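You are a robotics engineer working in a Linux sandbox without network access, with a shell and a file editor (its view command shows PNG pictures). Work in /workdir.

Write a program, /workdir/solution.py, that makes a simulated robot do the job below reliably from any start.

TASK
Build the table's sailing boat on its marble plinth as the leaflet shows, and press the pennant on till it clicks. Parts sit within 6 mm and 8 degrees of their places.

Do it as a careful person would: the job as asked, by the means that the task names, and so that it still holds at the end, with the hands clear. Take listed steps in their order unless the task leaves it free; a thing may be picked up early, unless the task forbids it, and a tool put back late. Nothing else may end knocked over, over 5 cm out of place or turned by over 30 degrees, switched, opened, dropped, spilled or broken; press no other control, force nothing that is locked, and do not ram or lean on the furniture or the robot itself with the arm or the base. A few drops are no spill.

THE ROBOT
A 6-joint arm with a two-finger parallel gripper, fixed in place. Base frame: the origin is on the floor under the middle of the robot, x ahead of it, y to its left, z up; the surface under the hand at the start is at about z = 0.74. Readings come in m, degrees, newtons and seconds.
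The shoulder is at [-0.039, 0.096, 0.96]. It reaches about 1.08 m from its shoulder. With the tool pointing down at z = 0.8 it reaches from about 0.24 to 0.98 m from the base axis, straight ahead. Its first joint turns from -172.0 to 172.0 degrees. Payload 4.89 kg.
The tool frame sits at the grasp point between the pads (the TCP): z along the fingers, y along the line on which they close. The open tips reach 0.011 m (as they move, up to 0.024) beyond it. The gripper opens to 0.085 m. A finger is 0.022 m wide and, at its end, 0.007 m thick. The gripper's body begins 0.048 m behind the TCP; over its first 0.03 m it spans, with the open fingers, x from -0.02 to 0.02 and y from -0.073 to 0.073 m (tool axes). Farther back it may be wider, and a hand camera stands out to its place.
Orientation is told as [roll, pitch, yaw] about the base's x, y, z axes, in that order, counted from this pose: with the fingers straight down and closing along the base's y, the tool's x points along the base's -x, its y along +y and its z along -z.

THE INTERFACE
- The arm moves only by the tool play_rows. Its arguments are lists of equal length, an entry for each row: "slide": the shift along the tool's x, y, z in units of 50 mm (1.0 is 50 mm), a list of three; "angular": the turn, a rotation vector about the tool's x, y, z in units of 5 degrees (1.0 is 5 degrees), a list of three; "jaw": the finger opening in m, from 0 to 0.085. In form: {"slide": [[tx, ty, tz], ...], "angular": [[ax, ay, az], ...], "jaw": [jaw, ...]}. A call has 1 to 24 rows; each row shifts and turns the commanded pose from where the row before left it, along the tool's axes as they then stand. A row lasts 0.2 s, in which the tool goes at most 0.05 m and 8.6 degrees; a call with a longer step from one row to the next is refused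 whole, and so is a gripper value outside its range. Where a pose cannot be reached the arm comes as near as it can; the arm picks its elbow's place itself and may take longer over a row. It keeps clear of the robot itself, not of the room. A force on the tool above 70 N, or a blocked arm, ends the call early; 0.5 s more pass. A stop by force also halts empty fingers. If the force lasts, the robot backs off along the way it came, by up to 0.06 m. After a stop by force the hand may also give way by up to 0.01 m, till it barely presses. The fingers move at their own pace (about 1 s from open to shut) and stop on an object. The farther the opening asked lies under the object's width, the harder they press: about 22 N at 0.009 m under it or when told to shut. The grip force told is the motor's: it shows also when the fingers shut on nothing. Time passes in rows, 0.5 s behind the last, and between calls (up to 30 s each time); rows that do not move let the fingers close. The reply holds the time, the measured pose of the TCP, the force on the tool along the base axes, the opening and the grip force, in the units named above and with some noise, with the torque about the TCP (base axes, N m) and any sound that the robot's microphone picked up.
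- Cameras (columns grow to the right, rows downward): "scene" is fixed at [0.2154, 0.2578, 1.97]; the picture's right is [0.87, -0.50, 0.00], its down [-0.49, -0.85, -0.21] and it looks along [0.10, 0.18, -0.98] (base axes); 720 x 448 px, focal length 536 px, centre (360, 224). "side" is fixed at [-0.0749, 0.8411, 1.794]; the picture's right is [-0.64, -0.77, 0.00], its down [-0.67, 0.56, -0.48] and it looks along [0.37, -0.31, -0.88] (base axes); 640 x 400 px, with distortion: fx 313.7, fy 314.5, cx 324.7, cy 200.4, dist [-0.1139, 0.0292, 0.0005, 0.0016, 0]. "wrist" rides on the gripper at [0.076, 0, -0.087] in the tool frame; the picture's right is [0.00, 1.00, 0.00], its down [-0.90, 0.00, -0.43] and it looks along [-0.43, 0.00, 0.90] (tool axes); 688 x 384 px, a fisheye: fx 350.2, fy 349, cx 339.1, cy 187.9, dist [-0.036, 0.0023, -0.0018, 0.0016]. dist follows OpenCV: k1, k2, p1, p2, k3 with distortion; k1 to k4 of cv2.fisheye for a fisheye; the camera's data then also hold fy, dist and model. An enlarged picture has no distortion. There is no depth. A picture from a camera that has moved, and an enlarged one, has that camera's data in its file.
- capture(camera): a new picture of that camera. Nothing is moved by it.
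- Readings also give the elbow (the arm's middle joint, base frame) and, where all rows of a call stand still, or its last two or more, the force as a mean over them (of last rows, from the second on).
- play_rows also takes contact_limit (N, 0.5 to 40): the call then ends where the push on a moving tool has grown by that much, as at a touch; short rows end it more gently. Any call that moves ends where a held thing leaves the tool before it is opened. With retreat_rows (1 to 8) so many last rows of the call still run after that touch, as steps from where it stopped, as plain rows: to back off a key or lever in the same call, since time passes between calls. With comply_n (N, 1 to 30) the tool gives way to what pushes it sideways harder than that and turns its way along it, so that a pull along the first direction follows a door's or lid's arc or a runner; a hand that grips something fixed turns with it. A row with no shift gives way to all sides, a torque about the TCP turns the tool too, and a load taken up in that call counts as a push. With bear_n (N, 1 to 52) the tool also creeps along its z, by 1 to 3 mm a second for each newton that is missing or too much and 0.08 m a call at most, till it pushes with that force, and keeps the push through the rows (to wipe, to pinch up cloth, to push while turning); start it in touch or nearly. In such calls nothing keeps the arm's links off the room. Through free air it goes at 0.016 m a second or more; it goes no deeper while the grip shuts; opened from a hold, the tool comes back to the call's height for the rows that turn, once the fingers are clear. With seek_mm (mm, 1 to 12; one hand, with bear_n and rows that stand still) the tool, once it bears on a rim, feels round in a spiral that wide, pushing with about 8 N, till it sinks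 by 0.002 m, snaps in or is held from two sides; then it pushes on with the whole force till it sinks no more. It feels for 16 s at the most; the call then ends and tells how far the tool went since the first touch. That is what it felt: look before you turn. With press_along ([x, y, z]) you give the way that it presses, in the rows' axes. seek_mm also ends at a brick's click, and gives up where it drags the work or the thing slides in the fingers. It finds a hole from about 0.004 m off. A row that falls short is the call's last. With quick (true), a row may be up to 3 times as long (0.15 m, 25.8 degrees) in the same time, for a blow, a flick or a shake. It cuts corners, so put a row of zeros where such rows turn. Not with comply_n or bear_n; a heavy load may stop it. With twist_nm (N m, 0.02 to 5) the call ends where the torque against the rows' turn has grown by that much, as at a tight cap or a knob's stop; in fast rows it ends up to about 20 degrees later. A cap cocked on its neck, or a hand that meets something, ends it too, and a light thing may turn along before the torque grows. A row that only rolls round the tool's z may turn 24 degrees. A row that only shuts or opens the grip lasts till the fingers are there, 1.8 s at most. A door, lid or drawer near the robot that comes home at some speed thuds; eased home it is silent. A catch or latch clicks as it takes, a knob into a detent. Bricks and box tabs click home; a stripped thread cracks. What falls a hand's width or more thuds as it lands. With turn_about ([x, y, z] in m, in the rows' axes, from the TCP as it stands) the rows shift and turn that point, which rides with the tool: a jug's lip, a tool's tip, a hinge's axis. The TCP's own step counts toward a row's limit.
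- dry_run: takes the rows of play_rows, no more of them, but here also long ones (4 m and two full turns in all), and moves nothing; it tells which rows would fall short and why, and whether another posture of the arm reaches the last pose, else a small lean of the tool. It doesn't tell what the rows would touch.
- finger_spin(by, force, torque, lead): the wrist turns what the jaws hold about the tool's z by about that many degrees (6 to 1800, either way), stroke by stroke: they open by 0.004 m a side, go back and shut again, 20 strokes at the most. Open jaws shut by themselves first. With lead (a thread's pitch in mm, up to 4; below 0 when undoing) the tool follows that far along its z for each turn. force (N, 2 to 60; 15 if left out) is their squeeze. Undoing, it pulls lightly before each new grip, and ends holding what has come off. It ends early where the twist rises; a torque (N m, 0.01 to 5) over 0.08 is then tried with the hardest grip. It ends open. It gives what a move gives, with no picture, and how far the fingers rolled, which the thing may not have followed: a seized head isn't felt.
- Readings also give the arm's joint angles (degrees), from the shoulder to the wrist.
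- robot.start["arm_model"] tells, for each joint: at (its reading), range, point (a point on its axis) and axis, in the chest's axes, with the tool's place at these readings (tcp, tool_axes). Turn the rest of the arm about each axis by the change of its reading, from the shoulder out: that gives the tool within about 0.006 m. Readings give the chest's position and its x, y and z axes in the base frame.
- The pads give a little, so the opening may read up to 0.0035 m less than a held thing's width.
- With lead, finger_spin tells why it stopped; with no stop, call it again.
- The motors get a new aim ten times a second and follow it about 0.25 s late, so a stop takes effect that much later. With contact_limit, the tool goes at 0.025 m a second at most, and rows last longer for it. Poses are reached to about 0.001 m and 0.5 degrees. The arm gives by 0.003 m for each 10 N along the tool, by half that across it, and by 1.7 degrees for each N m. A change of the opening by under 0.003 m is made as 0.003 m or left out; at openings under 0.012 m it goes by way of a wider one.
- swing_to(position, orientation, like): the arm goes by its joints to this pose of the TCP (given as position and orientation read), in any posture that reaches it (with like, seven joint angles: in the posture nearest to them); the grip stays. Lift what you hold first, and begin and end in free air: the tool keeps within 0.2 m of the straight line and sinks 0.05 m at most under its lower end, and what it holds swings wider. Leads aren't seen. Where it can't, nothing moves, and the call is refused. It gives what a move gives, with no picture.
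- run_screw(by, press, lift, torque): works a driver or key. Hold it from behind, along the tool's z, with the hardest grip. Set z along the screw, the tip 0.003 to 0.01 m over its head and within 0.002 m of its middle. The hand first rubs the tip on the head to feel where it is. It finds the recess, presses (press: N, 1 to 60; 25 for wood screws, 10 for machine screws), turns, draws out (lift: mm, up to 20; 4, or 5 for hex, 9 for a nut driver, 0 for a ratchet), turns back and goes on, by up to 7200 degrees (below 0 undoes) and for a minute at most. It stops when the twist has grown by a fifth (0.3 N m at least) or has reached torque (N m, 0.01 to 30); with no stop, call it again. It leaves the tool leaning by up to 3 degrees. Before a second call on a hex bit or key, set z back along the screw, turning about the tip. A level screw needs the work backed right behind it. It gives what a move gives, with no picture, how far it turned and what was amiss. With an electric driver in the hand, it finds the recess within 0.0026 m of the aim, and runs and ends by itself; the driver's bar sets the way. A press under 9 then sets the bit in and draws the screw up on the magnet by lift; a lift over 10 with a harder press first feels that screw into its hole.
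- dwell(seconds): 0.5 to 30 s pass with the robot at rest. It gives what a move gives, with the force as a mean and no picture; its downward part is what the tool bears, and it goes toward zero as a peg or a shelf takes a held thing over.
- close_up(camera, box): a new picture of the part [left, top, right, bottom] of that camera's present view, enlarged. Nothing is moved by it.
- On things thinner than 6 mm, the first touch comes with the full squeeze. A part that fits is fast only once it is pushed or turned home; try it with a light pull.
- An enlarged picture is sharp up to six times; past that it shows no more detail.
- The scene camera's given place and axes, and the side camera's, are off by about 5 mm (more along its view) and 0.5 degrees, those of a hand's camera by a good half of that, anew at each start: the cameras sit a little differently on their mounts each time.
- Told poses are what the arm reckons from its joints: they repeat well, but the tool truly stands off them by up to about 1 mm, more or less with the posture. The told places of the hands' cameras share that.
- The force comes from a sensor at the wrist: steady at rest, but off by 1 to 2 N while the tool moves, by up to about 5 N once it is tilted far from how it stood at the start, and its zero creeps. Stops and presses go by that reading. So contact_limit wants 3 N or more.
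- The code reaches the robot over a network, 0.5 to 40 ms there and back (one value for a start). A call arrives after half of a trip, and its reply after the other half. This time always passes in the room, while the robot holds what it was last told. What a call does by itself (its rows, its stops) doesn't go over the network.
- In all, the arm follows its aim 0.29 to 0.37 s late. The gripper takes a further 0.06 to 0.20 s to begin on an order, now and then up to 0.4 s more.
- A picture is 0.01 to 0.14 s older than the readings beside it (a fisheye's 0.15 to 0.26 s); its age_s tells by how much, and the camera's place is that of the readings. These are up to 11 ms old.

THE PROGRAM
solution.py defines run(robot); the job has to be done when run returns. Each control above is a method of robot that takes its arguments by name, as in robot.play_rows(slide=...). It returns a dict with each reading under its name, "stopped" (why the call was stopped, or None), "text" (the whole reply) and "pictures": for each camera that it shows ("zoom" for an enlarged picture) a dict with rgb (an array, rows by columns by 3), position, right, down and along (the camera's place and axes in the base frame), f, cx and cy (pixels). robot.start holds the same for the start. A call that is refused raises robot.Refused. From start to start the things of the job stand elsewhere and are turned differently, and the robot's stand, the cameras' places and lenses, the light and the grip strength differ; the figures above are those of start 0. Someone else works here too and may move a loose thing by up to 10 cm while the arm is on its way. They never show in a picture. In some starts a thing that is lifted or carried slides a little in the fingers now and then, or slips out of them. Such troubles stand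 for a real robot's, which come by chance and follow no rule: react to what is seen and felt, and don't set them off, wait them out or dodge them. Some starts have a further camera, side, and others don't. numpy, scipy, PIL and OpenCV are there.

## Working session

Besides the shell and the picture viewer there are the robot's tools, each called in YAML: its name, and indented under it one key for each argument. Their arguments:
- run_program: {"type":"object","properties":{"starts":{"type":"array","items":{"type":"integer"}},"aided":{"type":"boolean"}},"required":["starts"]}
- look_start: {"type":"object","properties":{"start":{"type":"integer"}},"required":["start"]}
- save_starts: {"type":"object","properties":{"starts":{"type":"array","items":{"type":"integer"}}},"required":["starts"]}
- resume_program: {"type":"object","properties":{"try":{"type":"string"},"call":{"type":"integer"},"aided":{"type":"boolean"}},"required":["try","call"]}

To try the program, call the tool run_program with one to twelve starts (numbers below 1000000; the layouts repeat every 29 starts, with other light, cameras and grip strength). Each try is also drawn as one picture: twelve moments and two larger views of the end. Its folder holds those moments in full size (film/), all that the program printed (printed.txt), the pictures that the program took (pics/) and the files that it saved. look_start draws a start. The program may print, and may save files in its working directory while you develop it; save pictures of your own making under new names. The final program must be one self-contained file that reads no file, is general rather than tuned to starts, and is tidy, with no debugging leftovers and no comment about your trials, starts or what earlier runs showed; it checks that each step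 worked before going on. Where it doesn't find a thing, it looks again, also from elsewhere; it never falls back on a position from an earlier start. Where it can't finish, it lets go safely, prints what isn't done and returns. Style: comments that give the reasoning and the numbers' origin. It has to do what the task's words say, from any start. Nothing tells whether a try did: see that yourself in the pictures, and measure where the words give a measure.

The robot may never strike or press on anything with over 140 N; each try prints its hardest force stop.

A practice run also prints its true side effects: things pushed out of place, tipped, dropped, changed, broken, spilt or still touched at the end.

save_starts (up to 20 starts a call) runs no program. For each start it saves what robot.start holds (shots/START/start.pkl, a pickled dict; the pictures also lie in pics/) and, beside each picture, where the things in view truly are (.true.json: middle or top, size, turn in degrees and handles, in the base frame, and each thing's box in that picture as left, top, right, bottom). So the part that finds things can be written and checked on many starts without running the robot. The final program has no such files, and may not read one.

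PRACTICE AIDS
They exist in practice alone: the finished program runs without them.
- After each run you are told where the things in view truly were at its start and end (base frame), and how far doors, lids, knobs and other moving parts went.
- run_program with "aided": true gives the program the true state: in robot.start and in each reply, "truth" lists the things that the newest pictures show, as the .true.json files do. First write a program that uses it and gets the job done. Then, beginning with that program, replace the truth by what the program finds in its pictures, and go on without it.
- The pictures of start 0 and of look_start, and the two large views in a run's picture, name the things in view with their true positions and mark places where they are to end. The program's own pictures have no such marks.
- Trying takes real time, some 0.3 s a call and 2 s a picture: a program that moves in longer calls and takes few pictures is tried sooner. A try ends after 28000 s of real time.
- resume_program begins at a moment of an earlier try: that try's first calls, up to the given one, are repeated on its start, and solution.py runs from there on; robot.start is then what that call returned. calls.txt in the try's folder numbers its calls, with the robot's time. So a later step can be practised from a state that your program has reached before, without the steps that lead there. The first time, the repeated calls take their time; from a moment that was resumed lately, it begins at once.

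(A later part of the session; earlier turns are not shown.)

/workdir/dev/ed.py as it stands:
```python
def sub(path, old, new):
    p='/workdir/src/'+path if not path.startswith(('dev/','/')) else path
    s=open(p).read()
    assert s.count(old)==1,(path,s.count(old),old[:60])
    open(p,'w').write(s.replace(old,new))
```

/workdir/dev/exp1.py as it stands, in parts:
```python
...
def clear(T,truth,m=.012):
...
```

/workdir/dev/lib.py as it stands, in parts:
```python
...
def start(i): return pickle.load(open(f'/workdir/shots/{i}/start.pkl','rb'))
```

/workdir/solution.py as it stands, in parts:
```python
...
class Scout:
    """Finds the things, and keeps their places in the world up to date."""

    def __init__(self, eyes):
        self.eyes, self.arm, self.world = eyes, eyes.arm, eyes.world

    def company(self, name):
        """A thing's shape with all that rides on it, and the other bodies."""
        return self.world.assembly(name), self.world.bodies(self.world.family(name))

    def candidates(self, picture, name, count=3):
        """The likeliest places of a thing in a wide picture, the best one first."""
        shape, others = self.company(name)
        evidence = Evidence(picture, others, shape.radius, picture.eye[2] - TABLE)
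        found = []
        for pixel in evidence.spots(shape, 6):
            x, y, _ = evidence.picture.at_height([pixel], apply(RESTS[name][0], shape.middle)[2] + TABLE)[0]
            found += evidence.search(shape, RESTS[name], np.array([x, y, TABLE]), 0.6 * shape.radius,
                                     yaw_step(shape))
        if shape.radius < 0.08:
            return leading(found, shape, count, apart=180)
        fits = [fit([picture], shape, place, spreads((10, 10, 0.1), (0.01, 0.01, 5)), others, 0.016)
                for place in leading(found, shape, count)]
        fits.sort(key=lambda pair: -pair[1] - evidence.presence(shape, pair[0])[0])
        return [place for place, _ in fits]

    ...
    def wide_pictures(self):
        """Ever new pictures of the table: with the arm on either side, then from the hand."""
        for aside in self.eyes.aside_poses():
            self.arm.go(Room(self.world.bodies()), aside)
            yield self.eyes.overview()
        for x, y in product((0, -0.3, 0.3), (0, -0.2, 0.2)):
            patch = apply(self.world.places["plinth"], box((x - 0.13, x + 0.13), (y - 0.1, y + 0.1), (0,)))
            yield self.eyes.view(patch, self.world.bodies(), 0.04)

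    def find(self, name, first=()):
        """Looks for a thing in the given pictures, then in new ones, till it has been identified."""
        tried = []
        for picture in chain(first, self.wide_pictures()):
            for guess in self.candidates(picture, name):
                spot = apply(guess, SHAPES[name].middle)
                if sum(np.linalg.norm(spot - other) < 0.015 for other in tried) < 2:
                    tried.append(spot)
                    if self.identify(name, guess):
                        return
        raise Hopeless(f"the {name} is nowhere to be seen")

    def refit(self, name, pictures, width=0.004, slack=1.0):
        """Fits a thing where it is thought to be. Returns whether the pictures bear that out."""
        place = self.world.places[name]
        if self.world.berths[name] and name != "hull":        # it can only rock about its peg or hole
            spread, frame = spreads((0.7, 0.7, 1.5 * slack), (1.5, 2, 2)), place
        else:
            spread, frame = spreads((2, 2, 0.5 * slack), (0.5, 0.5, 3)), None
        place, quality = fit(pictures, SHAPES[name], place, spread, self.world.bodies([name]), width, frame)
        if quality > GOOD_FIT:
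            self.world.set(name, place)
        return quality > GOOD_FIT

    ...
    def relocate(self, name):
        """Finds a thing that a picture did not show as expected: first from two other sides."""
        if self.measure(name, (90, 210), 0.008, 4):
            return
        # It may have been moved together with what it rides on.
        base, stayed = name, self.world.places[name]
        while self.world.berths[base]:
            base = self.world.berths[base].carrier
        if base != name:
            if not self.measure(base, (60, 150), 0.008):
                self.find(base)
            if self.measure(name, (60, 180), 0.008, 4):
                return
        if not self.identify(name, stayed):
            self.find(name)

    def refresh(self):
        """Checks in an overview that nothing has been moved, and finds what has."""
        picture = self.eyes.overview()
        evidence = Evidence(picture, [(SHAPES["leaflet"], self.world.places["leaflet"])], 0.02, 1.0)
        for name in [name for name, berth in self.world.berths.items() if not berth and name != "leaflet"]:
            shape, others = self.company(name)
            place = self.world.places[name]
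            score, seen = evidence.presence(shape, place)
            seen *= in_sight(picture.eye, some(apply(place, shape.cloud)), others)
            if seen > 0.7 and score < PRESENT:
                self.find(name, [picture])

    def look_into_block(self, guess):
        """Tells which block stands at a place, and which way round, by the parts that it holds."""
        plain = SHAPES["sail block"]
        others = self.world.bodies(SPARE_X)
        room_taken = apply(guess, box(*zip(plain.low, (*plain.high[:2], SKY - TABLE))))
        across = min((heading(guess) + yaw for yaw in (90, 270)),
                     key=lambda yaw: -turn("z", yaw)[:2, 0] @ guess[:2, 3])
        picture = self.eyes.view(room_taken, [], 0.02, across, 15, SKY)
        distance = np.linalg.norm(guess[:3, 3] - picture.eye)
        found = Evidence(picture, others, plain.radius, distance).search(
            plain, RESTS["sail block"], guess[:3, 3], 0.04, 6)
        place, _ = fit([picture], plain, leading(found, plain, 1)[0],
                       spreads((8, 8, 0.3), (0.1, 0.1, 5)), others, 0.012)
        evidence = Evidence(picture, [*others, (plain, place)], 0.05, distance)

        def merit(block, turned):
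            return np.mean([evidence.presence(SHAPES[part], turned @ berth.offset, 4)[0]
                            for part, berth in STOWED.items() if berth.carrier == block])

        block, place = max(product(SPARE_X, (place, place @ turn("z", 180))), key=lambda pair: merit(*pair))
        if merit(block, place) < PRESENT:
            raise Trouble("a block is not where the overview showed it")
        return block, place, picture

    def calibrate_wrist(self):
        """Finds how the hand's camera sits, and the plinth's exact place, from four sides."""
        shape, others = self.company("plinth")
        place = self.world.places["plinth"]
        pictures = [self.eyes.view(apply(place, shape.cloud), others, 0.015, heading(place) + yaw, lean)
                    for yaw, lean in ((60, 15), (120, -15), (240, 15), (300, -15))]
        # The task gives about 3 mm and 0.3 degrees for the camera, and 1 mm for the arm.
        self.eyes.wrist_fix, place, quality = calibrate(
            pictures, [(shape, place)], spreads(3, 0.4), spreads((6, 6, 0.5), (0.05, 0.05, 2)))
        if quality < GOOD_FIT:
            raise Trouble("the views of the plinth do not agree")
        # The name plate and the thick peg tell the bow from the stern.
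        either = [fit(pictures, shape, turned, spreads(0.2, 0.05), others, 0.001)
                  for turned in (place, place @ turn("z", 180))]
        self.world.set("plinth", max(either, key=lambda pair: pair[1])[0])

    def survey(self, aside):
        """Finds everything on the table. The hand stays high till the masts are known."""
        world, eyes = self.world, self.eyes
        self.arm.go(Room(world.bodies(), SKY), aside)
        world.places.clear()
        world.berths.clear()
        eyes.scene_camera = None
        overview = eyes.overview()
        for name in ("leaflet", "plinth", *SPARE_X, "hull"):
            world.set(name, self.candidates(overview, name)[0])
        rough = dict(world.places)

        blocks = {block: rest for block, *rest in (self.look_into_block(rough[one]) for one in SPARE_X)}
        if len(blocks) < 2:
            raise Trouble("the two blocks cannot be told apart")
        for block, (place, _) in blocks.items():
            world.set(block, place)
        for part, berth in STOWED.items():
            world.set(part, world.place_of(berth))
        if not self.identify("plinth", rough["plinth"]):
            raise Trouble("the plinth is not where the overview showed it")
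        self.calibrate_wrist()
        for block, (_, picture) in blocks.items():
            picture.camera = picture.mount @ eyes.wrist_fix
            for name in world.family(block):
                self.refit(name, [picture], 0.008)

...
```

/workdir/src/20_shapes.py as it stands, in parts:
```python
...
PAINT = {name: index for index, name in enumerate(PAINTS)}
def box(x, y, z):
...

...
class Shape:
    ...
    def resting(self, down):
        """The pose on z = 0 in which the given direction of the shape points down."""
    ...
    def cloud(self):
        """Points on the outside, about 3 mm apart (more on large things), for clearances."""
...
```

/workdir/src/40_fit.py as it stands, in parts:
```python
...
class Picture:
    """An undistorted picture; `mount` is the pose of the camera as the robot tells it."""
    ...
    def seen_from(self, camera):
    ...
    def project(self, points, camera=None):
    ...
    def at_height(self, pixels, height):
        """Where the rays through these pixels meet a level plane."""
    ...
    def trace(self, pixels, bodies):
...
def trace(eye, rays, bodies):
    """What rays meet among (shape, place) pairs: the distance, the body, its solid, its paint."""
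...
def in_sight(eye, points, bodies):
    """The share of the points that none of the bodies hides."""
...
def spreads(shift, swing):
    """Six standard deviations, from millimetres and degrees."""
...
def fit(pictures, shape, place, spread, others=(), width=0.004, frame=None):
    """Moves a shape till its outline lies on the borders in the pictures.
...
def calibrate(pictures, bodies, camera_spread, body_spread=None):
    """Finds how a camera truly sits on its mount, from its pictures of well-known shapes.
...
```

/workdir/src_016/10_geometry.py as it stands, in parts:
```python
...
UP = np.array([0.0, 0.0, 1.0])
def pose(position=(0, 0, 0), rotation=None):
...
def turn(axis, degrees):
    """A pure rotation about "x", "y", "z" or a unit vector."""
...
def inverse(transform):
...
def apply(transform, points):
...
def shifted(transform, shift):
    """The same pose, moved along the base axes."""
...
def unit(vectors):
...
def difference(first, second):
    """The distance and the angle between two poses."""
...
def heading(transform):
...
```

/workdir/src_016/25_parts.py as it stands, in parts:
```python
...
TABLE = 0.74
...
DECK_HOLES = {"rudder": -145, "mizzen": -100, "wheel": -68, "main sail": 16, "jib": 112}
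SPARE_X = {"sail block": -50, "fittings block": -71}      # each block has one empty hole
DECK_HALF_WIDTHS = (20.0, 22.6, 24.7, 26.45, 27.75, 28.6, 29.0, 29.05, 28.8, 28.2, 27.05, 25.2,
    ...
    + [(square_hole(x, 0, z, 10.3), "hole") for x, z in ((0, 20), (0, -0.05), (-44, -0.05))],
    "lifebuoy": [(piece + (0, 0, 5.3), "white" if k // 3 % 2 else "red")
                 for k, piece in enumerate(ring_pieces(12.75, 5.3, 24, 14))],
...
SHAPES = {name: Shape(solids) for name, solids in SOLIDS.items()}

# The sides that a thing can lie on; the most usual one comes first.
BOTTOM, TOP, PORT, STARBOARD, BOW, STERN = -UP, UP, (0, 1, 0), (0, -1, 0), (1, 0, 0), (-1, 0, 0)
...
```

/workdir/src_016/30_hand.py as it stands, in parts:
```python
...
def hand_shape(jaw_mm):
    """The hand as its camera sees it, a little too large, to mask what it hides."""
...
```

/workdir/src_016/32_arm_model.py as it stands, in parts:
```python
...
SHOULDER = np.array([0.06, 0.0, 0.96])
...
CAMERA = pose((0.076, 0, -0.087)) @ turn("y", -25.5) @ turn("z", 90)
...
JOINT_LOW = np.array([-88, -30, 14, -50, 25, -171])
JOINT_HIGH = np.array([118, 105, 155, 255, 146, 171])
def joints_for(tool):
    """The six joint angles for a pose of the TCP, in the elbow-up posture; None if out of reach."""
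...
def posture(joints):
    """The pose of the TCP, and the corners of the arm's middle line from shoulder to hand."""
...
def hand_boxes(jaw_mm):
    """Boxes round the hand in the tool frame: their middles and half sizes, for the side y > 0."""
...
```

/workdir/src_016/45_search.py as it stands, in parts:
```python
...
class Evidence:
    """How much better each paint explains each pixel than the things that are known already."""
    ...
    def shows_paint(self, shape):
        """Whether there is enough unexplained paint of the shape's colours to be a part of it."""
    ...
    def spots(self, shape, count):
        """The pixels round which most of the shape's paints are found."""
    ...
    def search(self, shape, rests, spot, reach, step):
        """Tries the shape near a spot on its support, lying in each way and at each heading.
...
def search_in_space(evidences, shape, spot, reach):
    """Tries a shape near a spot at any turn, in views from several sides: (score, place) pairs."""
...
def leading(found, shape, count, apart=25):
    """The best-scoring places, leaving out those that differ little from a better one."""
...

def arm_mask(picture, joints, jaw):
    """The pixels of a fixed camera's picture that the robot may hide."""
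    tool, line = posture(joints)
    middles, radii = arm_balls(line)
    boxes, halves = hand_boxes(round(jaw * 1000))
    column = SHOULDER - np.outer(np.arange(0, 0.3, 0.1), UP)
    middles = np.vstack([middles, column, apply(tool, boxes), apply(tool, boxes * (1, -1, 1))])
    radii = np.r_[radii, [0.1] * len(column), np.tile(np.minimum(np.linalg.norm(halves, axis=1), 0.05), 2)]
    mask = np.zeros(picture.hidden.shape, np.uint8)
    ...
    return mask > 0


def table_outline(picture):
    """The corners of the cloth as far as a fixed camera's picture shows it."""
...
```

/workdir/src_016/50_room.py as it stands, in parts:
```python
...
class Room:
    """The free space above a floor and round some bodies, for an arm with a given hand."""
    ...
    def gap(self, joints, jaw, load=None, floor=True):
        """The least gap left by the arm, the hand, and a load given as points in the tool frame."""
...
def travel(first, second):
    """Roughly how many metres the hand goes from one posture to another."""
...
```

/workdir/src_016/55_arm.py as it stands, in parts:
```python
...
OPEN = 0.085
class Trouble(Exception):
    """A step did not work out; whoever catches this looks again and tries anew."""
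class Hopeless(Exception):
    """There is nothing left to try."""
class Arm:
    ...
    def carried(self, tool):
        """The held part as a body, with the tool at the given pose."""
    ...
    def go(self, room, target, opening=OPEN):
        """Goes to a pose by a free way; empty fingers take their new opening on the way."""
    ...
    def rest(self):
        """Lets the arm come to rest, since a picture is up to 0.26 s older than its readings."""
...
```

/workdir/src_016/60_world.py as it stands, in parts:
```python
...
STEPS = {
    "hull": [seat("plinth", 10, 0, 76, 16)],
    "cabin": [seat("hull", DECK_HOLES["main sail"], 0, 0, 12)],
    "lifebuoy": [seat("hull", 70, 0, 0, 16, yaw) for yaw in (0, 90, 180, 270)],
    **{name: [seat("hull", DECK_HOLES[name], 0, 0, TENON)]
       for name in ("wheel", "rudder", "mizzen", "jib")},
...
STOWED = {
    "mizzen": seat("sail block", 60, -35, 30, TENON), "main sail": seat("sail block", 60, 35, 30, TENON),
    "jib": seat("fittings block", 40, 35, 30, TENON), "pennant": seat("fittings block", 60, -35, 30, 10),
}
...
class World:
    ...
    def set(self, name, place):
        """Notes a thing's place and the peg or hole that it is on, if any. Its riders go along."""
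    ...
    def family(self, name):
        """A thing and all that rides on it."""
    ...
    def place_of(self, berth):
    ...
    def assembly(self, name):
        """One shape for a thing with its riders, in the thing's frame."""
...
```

```bash
cd /workdir/dev; python - <<'E'
from ed import sub
s=open('../src/25_parts.py').read()
a=s.index('# The sides that a thing can lie on')
s=s[:a]+'''def both_sides(x, y, z):
    return [(x, y, z), (x, -y, z)]


# The ways in which a thing can lie, as its direction that then points down: the faces of its
# convex hull that have the centre of mass over them. The most usual one comes first.
BOTTOM, TOP = (0, 0, -1), (0, 0, 1)
DOWN_SIDES = {
    "hull": [BOTTOM, *both_sides(0.02, 0.91, -0.41), *both_sides(0.03, 1, -0.07)],
    "cabin": [BOTTOM, TOP, *both_sides(0, 1, 0)],
    "wheel": [(1, 0, 0), (-0.985, 0, -0.17), *both_sides(0.66, 0.75, 0),
              *both_sides(0.14, 0.96, -0.25)],
    "rudder": [*both_sides(0, 1, 0), (0.25, 0, -0.97), TOP, (0.98, 0, -0.18)],
    "mizzen": both_sides(-0.04, 1, 0),
    "jib": both_sides(-0.027, 1, 0),
    "main sail": both_sides(-0.026, 1, 0),
    "pennant": [BOTTOM, TOP, *both_sides(-0.156, 0.988, 0)],
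}
RESTS = {name: [shape.resting(side) for side in DOWN_SIDES.get(name, [BOTTOM])]
         for name, shape in SHAPES.items()}


'''
open('../src/25_parts.py','w').write(s)

# arm mask: fingers by their shape
sub('45_search.py','''    boxes, halves = hand_boxes(round(jaw * 1000))
    column''','''    boxes, halves = (array[5:] for array in hand_boxes(0))      # all but the fingers
    column''')
sub('45_search.py','def arm_mask(picture, joints, jaw):\n    """The pixels of a fixed camera\'s picture that the robot may hide."""\n    tool, line = posture(joints)',
 'def arm_cover(joints):\n    """Balls that enclose the robot but for its fingers: their middles and radii."""\n    tool, line = posture(joints)')
s=open('../src/45_search.py').read()
a=s.index('    middles = np.vstack([middles, column'); b=s.index('def table_outline')
s=s[:a]+'''    return (np.vstack([middles, column, apply(tool, boxes)]),
            np.r_[radii, [0.1] * len(column), np.linalg.norm(halves, axis=1).clip(0, 0.05)] + 0.01)


def arm_mask(picture, joints):
    """The pixels of a fixed camera's picture that the robot may hide."""
    mask = np.zeros(picture.hidden.shape, np.uint8)
    for middle, radius in zip(*arm_cover(joints)):
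        away = middle - picture.eye
        depth = away @ picture.camera[:3, 2]
        if depth > 0.1:       # a ball looks larger toward the picture's edge
            size = radius * picture.focus * np.linalg.norm(away) / depth ** 2
            cv2.circle(mask, tuple(map(int, picture.project(middle))), int(size), 1, -1)
    return mask > 0


'''+s[b:]
open('../src/45_search.py','w').write(s)
E
cat > ../src/70_eyes.py <<'E'
# --------------------------------------------------------------------------- taking pictures

SKY = TABLE + 0.22            # above the tallest mast in its block
FOLDED = (3, 95, 98, 90)      # joints two to five for a hand drawn in, 0.35 m over the table
WOODEN = [PAINT[paint] for paint in ("wood", "pine", "brass", "orange")]


def some(points, count=40):
    """An even sample of a cloud."""
    return points[::max(1, len(points) // count)]


def cheapest(options, extra):
    """Of (cost, option) pairs, the option that is cheapest with its extra cost; or None.

    The extra costs take long to work out, so they are asked for only while they can matter.
    """
    best = np.inf, None
    for cost, option in sorted(options, key=lambda pair: pair[0]):
        if cost >= best[0]:
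            break
        best = min(best, (cost + extra(option), option), key=lambda pair: pair[0])
    return best[1]


def plainly_seen(eye, points, screens, behind):
    """The share of the points that no screen hides, and that have no wood behind them."""
    rays = unit(points - eye)
    free = trace(eye, rays, screens)[0] > np.linalg.norm(points - eye, axis=1) - 0.002
    return float(np.mean(free & ~np.isin(trace(eye, rays, behind)[3], WOODEN)))


class Eyes:
    """Takes pictures, and brings the arm to where a camera sees what is wanted."""

    def __init__(self, arm, world):
        self.arm, self.world = arm, world
        self.lenses = arm.robot.start["pictures"]
        self.wrist_fix = np.eye(4)        # how the hand's camera sits off its told pose
        self.scene = Picture(self.lenses["scene"])        # keeps the scene camera's true pose
        self.scene.hidden = arm_mask(self.scene, arm.joints)
        self.table_pixels = None
        self.outline_table(self.scene)

    def outline_table(self, picture):
        self.table_pixels = table_outline(picture)
        self.world.cloth = picture.at_height(self.table_pixels, TABLE)[:, :2].astype(np.float32)

    def from_above(self, data):
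        picture = Picture(data, self.arm.tool, self.arm.width).seen_from(self.scene.camera)
        picture.hidden = arm_mask(picture, self.arm.joints)
        return picture

    def overview(self, new_outline=False):
        """A picture of the scene camera, in which all but the table top is masked."""
        self.arm.rest()
        picture = self.from_above(self.arm.robot.capture(camera="scene")["pictures"]["scene"])
        picture.hand += self.arm.carried(self.arm.tool)
        if new_outline:
            self.outline_table(picture)
        table = cv2.fillConvexPoly(np.zeros(picture.hidden.shape, np.uint8), self.table_pixels, 1)
        picture.hidden |= table == 0
        return picture

    def aside_poses(self):
        """Two poses that keep the arm out of the scene camera's way, the nearer one first."""
        moments = cv2.moments(self.world.cloth)
        x, y = np.array([moments["m10"], moments["m01"]]) / moments["m00"] - SHOULDER[:2]
        now = self.arm.joints
        # The hand stands 15 degrees left of the upper arm, so it comes 60 degrees to either side.
        bases = np.clip(np.degrees(np.arctan2(y, x)) + (-80, 45), JOINT_LOW[0] + 1, JOINT_HIGH[0] - 1)
        return [posture([base, *FOLDED, np.clip(now[5], -160, 160)])[0]
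                for base in sorted(bases, key=lambda base: abs(base - now[0]))]

    def enlarge(self, camera, pixels, border):
        """The data of an enlarged, square picture round some pixels of a camera's view."""
        size = np.array(self.lenses[camera]["rgb"].shape[1::-1])
        pixels = np.clip(pixels, 0, size)
        half = np.ptp(pixels, axis=0).max() / 2 + border
        half = np.clip(half, size.max() / 12, size.min() / 2 - 1)       # sixfold is the sharpest
        middle = np.clip((pixels.min(0) + pixels.max(0)) / 2, half + 0.5, size - half - 0.5)
        corners = np.r_[middle - half, middle + half].tolist()
        self.arm.rest()
        return self.arm.robot.close_up(camera=camera, box=corners)["pictures"]["zoom"]

    def close_up(self, points, margin=0.01):
        """An enlarged picture from the hand of the points, as far as its camera sees them."""
        lens = self.lenses["wrist"]
        local = apply(inverse(self.arm.tool @ CAMERA), points)
        off_axis = np.arctan2(np.hypot(local[:, 0], local[:, 1]), local[:, 2])[:, None]
        pixels = unit(local[:, :2]) * lens["f"] * off_axis * (1 + lens["dist"][0] * off_axis ** 2)
        data = self.enlarge("wrist", pixels + (lens["cx"], lens["cy"]),
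                            margin * lens["f"] / np.median(local[:, 2]))
        picture = Picture(data, self.arm.tool, self.arm.width)
        return picture.seen_from(picture.mount @ self.wrist_fix)

    def close_up_from_above(self, points):
        picture = self.from_above(self.enlarge("scene", self.scene.project(points), 15))
        picture.play = 0.002      # its pose was found at the table's level, and the arm errs too
        return picture

    def move(self, options, extra, gap, floor=TABLE):
        """Goes to the cheapest of some (cost, tool pose) pairs that leaves the given gap."""
        arm, room = self.arm, Room(self.world.bodies(), floor)
        jaw, load = arm.width if arm.part else OPEN, arm.load
        reachable = [(cost + 0.5 * travel(arm.joints, joints), (tool, joints))
                     for cost, tool in options if (joints := joints_for(tool)) is not None]
        best = cheapest(reachable, lambda option: extra(*option)
                        if room.gap(option[1], jaw, load) > gap else np.inf)
        if best is None:
            raise Trouble("the arm finds no place to look from")
        arm.go(room, best[0])

    def view(self, points, others, margin=0.01, headings=None, lean=0, floor=TABLE):
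        """Goes to where the hand's camera sees the points past the other bodies, and looks.

        The look is to have one of the `headings`, and the hand about the given `lean`; the camera
        looks 25.5 degrees flatter than the hand leans.
        """
        middle = (points.min(0) + points.max(0)) / 2
        # The picture spans 31 degrees to each side, and the fingers reach 0.13 m past the camera.
        distance = max(0.19, 2.0 * (np.linalg.norm(points - middle, axis=1).max() + margin))
        hand = hand_shape(round((self.arm.width if self.arm.part else OPEN) * 1000))
        options = []
        for yaw, tilt, more in product(range(0, 360, 15), (-15, 0, 15, 30), (0, 0.05, 0.12, 0.2)):
            astray = np.abs((yaw - np.array(headings or yaw) + 180) % 360 - 180).min()
            options.append(((astray + abs(tilt - lean)) / 40 + more / 0.1,
                            pose(middle) @ turn("z", yaw) @ turn("y", 180 - tilt)
                            @ pose(-apply(CAMERA, (0, 0, distance + more)))))

        def hidden(tool, _):
            screens = [*others, (hand, tool), *self.arm.carried(tool)]
            return 4 * (1 - in_sight(apply(tool, CAMERA[:3, 3]), some(points), screens))

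        self.move(options, hidden, 0.028, floor)
        picture = self.close_up(points, margin)
        picture.hand += self.arm.carried(self.arm.tool)
        return picture

    def view_berth(self, hover, mouth, carrier):
        """A picture from beside a berth, of the held part and of the hole or peg it is to meet.

        Right over the berth the part would hide the hole, and wood does not show before wood.
        """
        arm, bodies = self.arm, self.world.bodies()
        hand, others = hand_shape(round(arm.width * 1000)), self.world.bodies([carrier])
        load = arm.load
        heights = apply(hover, load)[:, 2]
        foot = some(load[heights < heights.min() + 0.02])

        def unclear(tool, _):
            camera = tool @ CAMERA
            local = apply(inverse(camera), mouth)
            framed = np.mean(np.all(np.abs(local[:, :2]) < local[:, 2:] * (0.8, 0.5), axis=1))
            screens = [*others, (hand, tool), *arm.carried(tool)]
            return 0.3 * (2 - plainly_seen(camera[:3, 3], apply(tool, foot), [], bodies)
                          - framed * plainly_seen(camera[:3, 3], some(mouth), screens, others))

        self.move([(up + out, shifted(hover, out * turn("z", yaw)[:3, 0] + up * UP))
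                   for up, out, yaw in product((0, 0.02, 0.05, 0.1, 0.16), (0.03, 0.05, 0.08, 0.12),
                                               range(0, 360, 30))], unclear, 0.012)
        return self.close_up(np.vstack([apply(arm.tool, load), mouth]))

    def view_held(self):
        """Pictures of the held part from both cameras.

        The hand's camera sees a flat part edge on, and cannot tell how far it has slid or swung
        between the pads. So the hand leans aside till the scene camera sees the part's side.
        """
        arm, bodies, eye = self.arm, self.world.bodies(), self.scene.eye
        hand, load = hand_shape(round(arm.width * 1000)), some(arm.load, 80)

        def unclear(tool, joints):
            points = apply(tool, load)
            rays = unit(points - eye)
            middles, radii = arm_cover(joints)
            passes = np.linalg.norm(np.cross(middles - eye, rays[:, None]), axis=2)
            on_cloth = [cv2.pointPolygonTest(self.table_pixels, pixel, True) > 15
                        for pixel in self.scene.project(points).tolist()]
            share = np.mean(np.all(passes > radii, axis=1) & on_cloth)
            return 2 - (1.5 * share * plainly_seen(eye, points, [(hand, tool)], bodies)
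                        + 0.5 * plainly_seen(apply(tool, CAMERA[:3, 3]), points, [], bodies))

        options = []
        for x, y, z, yaw, lean in product((-0.2, -0.1, 0, 0.1, 0.2), (-0.2, -0.1, 0, 0.1, 0.2),
                                          (0.16, 0.26), range(0, 360, 30), (-60, -45, 45, 60)):
            tool = (pose(self.world.places["plinth"][:3, 3] + (x, y, z))
                    @ turn("z", yaw) @ turn("x", 180 + lean))
            options.append((1 - abs(tool[:3, 1] @ unit(tool[:3, 3] - eye)), tool))
        self.move(options, unclear, 0.025)
        points = apply(arm.tool, arm.load)
        return [self.close_up(points), self.close_up_from_above(points)]


E
cat > ../src/75_scout.py <<'E'
# --------------------------------------------------------------------------- finding things

GOOD_FIT = 0.45       # true fits bear out 0.6 to 0.95 of an outline, false ones under 0.35
MUCH_DOUBT = 0.6      # more than this says that a thing is not where it was fitted
PRESENT = 0.15        # a thing scores 0.25 to 0.75 where it is, and under 0.15 elsewhere
LOOSE_PARTS = ("hull", "cabin", "lifebuoy", "rudder", "wheel")
ASLANT = (55, 125, 235, 305)      # headings, from the bow, that show all of a part's lean and height


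def yaw_step(shape):
    return 6 if shape.radius > 0.08 else 15


def best_of(fits, enough=np.inf):
    """The best of some fits; the rest is not worked out once one is good enough."""
    best = None
    for one in fits:
        if best is None or one.merit > best.merit + 0.05:       # the earlier ones are likelier
            best = one
        if best.merit > enough:
            break
    return best


class Scout:
    """Finds the things, and keeps their places in the world up to date."""

    def __init__(self, eyes):
        self.eyes, self.arm, self.world = eyes, eyes.arm, eyes.world

    def company(self, name):
        """A thing's shape with all that rides on it, and the other bodies."""
        return self.world.assembly(name), self.world.bodies(self.world.family(name))

    def candidates(self, picture, name, count=3):
        """The likeliest places of a thing in a wide picture, the best one first."""
        shape, others = self.company(name)
        evidence = Evidence(picture, others, shape.radius, picture.eye[2] - TABLE)
        height = TABLE + apply(RESTS[name][0], shape.middle)[2]
        found = []
        for x, y, _ in evidence.picture.at_height(evidence.spots(shape, 6), height):
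            found += evidence.search(shape, RESTS[name], np.array([x, y, TABLE]),
                                     0.6 * shape.radius, yaw_step(shape))
        if shape.radius < 0.08:
            return leading(found, shape, count, apart=180)
        fits = [fit([picture], shape, place, spreads((10, 10, 0.1), (0.01, 0.01, 5)), others, 0.016)
                for place in leading(found, shape, count)]
        fits.sort(key=lambda one: -one.support - evidence.presence(shape, one.place)[0])
        return [one.place for one in fits]

    def best_fit(self, pictures, evidences, shape, others, found, spread):
        """Fits the leading guesses; returns the best place, or None if none is borne out."""
        best = 0.0, None
        for guess in leading(found, shape, 5):
            place, support, _ = fit(pictures, shape, guess, spread, others,
                                    min(0.012, shape.radius / 6))
            presence = np.mean([evidence.presence(shape, place)[0] for evidence in evidences])
            if support > GOOD_FIT and presence > PRESENT and support + presence > best[0]:
                best = support + presence, place
        return best[1]

    def identify(self, name, guess):
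        """Looks at a likely place from close by: does the thing lie there, and how?"""
        shape, others = self.company(name)
        self.world.set(name, guess)
        points, spot = apply(guess, shape.cloud), apply(guess, shape.middle)
        pictures, evidences = [], []

        def look(*how):
            pictures.append(self.eyes.view(points, others, *how))
            distance = np.linalg.norm(spot - pictures[-1].eye)
            evidences.append(Evidence(pictures[-1], others, shape.radius, distance))

        look(0.03)
        found = evidences[0].search(shape, RESTS[name], np.r_[spot[:2], TABLE], 0.03, yaw_step(shape))
        place = self.best_fit(pictures, evidences, shape, others, found,
                              spreads((5, 5, 0.3), (1, 1, 8)))
        if place is None and name in STEPS and evidences[0].shows_paint(shape):
            # It may lean on something or lie on it; a second side tells how high it is.
            look(0.04, [heading(pictures[0].camera) - 90 + side for side in (-110, 110)], 15)
            found = search_in_space(evidences, shape, spot + 0.015 * UP, 0.04)
            place = self.best_fit(pictures, evidences, shape, others, found, spreads(6, 15))
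        if place is not None:
            self.world.set(name, place)
        return place is not None

    def wide_pictures(self):
        """Ever new pictures of the table: with the arm on either side, then from the hand."""
        for aside in self.eyes.aside_poses():
            self.arm.go(Room(self.world.bodies()), aside)
            yield self.eyes.overview()
        for x, y in product((0, -0.3, 0.3), (0, -0.2, 0.2)):
            patch = box((x - 0.13, x + 0.13), (y - 0.1, y + 0.1), (0,))
            yield self.eyes.view(apply(self.world.places["plinth"], patch), self.world.bodies(), 0.04)

    def find(self, name, first=()):
        """Looks for a thing in the given pictures, then in new ones, till it is identified."""
        tried = []
        for picture in chain(first, self.wide_pictures()):
            for guess in self.candidates(picture, name):
                spot = apply(guess, SHAPES[name].middle)
                if sum(np.linalg.norm(spot - other) < 0.015 for other in tried) < 2:
                    tried.append(spot)
                    if self.identify(name, guess):
                        return
        raise Hopeless(f"the {name} is nowhere to be seen")

    def refit(self, name, pictures, width=0.004, rises=(0,)):
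        """Fits a thing where it is thought to be. Returns whether the pictures bear that out."""
        shape, place, others = SHAPES[name], self.world.places[name], self.world.bodies([name])
        if self.world.berths[name] and name != "hull":        # it can only rock in its hole
            spread, frame = spreads((0.7, 0.7, 2 if len(rises) > 1 else 1), (1.5, 2, 2)), place
        else:
            tilt = np.degrees(0.001 / shape.radius)
            spread, frame = spreads((2, 2, 0.7), (tilt, tilt, 3)), None
        best = best_of((fit(pictures, shape, shifted(place, rise * UP), spread, others, width, frame)
                        for rise in rises), 0.7)
        sound = best.support > GOOD_FIT and best.doubt < MUCH_DOUBT
        if sound:
            self.world.set(name, best.place)
        return sound

    def measure(self, name, sides=1, width=0.004):
        """Refits a thing in new views. It may sit higher or lower on its peg than was thought."""
        place, others = self.world.places[name], self.world.bodies([name])
        points = apply(place, SHAPES[name].cloud)
        headings, pictures = [heading(place) + yaw for yaw in ASLANT], []
        for _ in range(sides):
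            pictures.append(self.eyes.view(points, others, 0.012, headings, 15))
            used = heading(pictures[-1].camera) - 90
            headings = [one for one in headings if np.cos(np.radians(one - used)) < 0.1]
        rises = (0, 0.005, 0.01, -0.005, 0.016) if self.world.berths[name] else (0,)
        return self.refit(name, pictures, width, rises)

    def relocate(self, name):
        """Finds a thing that a picture did not show as expected: first from two other sides."""
        if self.measure(name, 2, 0.008):
            return
        # It may have been moved together with what it rides on.
        base, stayed = name, self.world.places[name]
        while self.world.berths[base]:
            base = self.world.berths[base].carrier
        if base != name:
            if not self.measure(base, 2, 0.008):
                self.find(base)
            moved = difference(stayed, self.world.places[name])[0] > 0.002
            if moved and self.measure(name, 2, 0.008):
                return
        if not self.identify(name, stayed):
            self.find(name)

    def refresh(self):
        """Checks in an overview that nothing has been moved, and finds what has."""
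        picture = self.eyes.overview()
        evidence = Evidence(picture, [(SHAPES["leaflet"], self.world.places["leaflet"])], 0.02, 1.0)
        loose = [name for name, berth in self.world.berths.items() if not berth and name != "leaflet"]
        for name in loose:
            shape, others = self.company(name)
            place = self.world.places[name]
            score, seen = evidence.presence(shape, place)
            seen *= in_sight(picture.eye, some(apply(place, shape.cloud)), others)
            if seen > 0.7 and score < PRESENT:
                self.find(name, [picture])

    def look_into_block(self, guess):
        """Tells which block stands at a place, and which way round, by the parts that it holds."""
        plain = SHAPES["sail block"]
        others = self.world.bodies(SPARE_X)
        room_taken = apply(guess, box(*zip(plain.low, (*plain.high[:2], SKY - TABLE))))
        outward = min((heading(guess) + yaw for yaw in (90, 270)),
                      key=lambda yaw: -turn("z", yaw)[:2, 0] @ guess[:2, 3])
        picture = self.eyes.view(room_taken, [], 0.02, [outward], 15, SKY)
        distance = np.linalg.norm(guess[:3, 3] - picture.eye)
        found = Evidence(picture, others, plain.radius, distance).search(
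            plain, RESTS["sail block"], guess[:3, 3], 0.04, 6)
        place = fit([picture], plain, leading(found, plain, 1)[0],
                    spreads((8, 8, 0.3), (0.1, 0.1, 5)), others, 0.012).place
        evidence = Evidence(picture, [*others, (plain, place)], 0.05, distance)

        def merit(option):
            return np.mean([evidence.presence(SHAPES[part], option[1] @ berth.offset, 4)[0]
                            for part, berth in STOWED.items() if berth.carrier == option[0]])

        best = max(product(SPARE_X, (place, place @ turn("z", 180))), key=merit)
        if merit(best) < PRESENT:
            raise Trouble("a block is not where the overview showed it")
        return *best, picture

    def calibrate_wrist(self):
        """Finds how the hand's camera sits, and the plinth's exact place, from four sides."""
        shape, others = self.company("plinth")
        place = self.world.places["plinth"]
        points = apply(place, shape.cloud)
        pictures = [self.eyes.view(points, others, 0.015, [heading(place) + yaw], lean)
                    for yaw, lean in ((60, 15), (120, -15), (240, 15), (300, -15))]
        # The task gives about 3 mm and 0.3 degrees for the camera, and 1 mm for the arm.
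        fix, plinth = calibrate(pictures, [(shape, place)], spreads(3, 0.4),
                                spreads((6, 6, 0.5), (0.05, 0.05, 2)))
        if plinth.support < GOOD_FIT:
            raise Trouble("the views of the plinth do not agree")
        self.eyes.wrist_fix = fix
        # The name plate and the thick peg tell the bow from the stern.
        either = [fit(pictures, shape, plinth.place @ turn("z", yaw), spreads(0.2, 0.05), others, 0.001)
                  for yaw in (0, 180)]
        self.world.set("plinth", max(either, key=lambda one: one.support).place)

    def survey(self, aside):
        """Finds everything on the table. The hand stays high till the masts are known."""
        world, eyes = self.world, self.eyes
        self.arm.go(Room(world.bodies(), SKY), aside)
        world.places.clear()
        world.berths.clear()
        overview = eyes.overview(new_outline=True)
        for name in ("leaflet", "plinth", *SPARE_X, "hull"):
            world.set(name, self.candidates(overview, name)[0])
        rough = dict(world.places)

        blocks = [self.look_into_block(rough[name]) for name in SPARE_X]
        if blocks[0][0] == blocks[1][0]:
            raise Trouble("the two blocks cannot be told apart")
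        for block, place, _ in blocks:
            world.set(block, place)
        for part, berth in STOWED.items():
            world.set(part, world.place_of(berth))
        if not self.identify("plinth", rough["plinth"]):
            raise Trouble("the plinth is not where the overview showed it")
        self.calibrate_wrist()
        for block, _, picture in blocks:
            for name in world.family(block):
                self.refit(name, [picture.seen_from(picture.mount @ eyes.wrist_fix)], 0.008)

        # The plinth and the blocks are now known well enough to tell how the scene camera hangs.
        anchors = [(SHAPES[name], world.places[name]) for name in ("plinth", *SPARE_X)]
        overview.mount = shifted(overview.camera, (world.places["plinth"] - rough["plinth"])[:3, 3])
        calibrate([overview], anchors, spreads(15, 0.7))
        eyes.scene.camera = overview.camera
        for name in ("leaflet", *LOOSE_PARTS):
            world.set(name, self.candidates(overview, name)[0])
        for name in LOOSE_PARTS:
            self.find(name, [overview])


E
```

```text
(no output)
```

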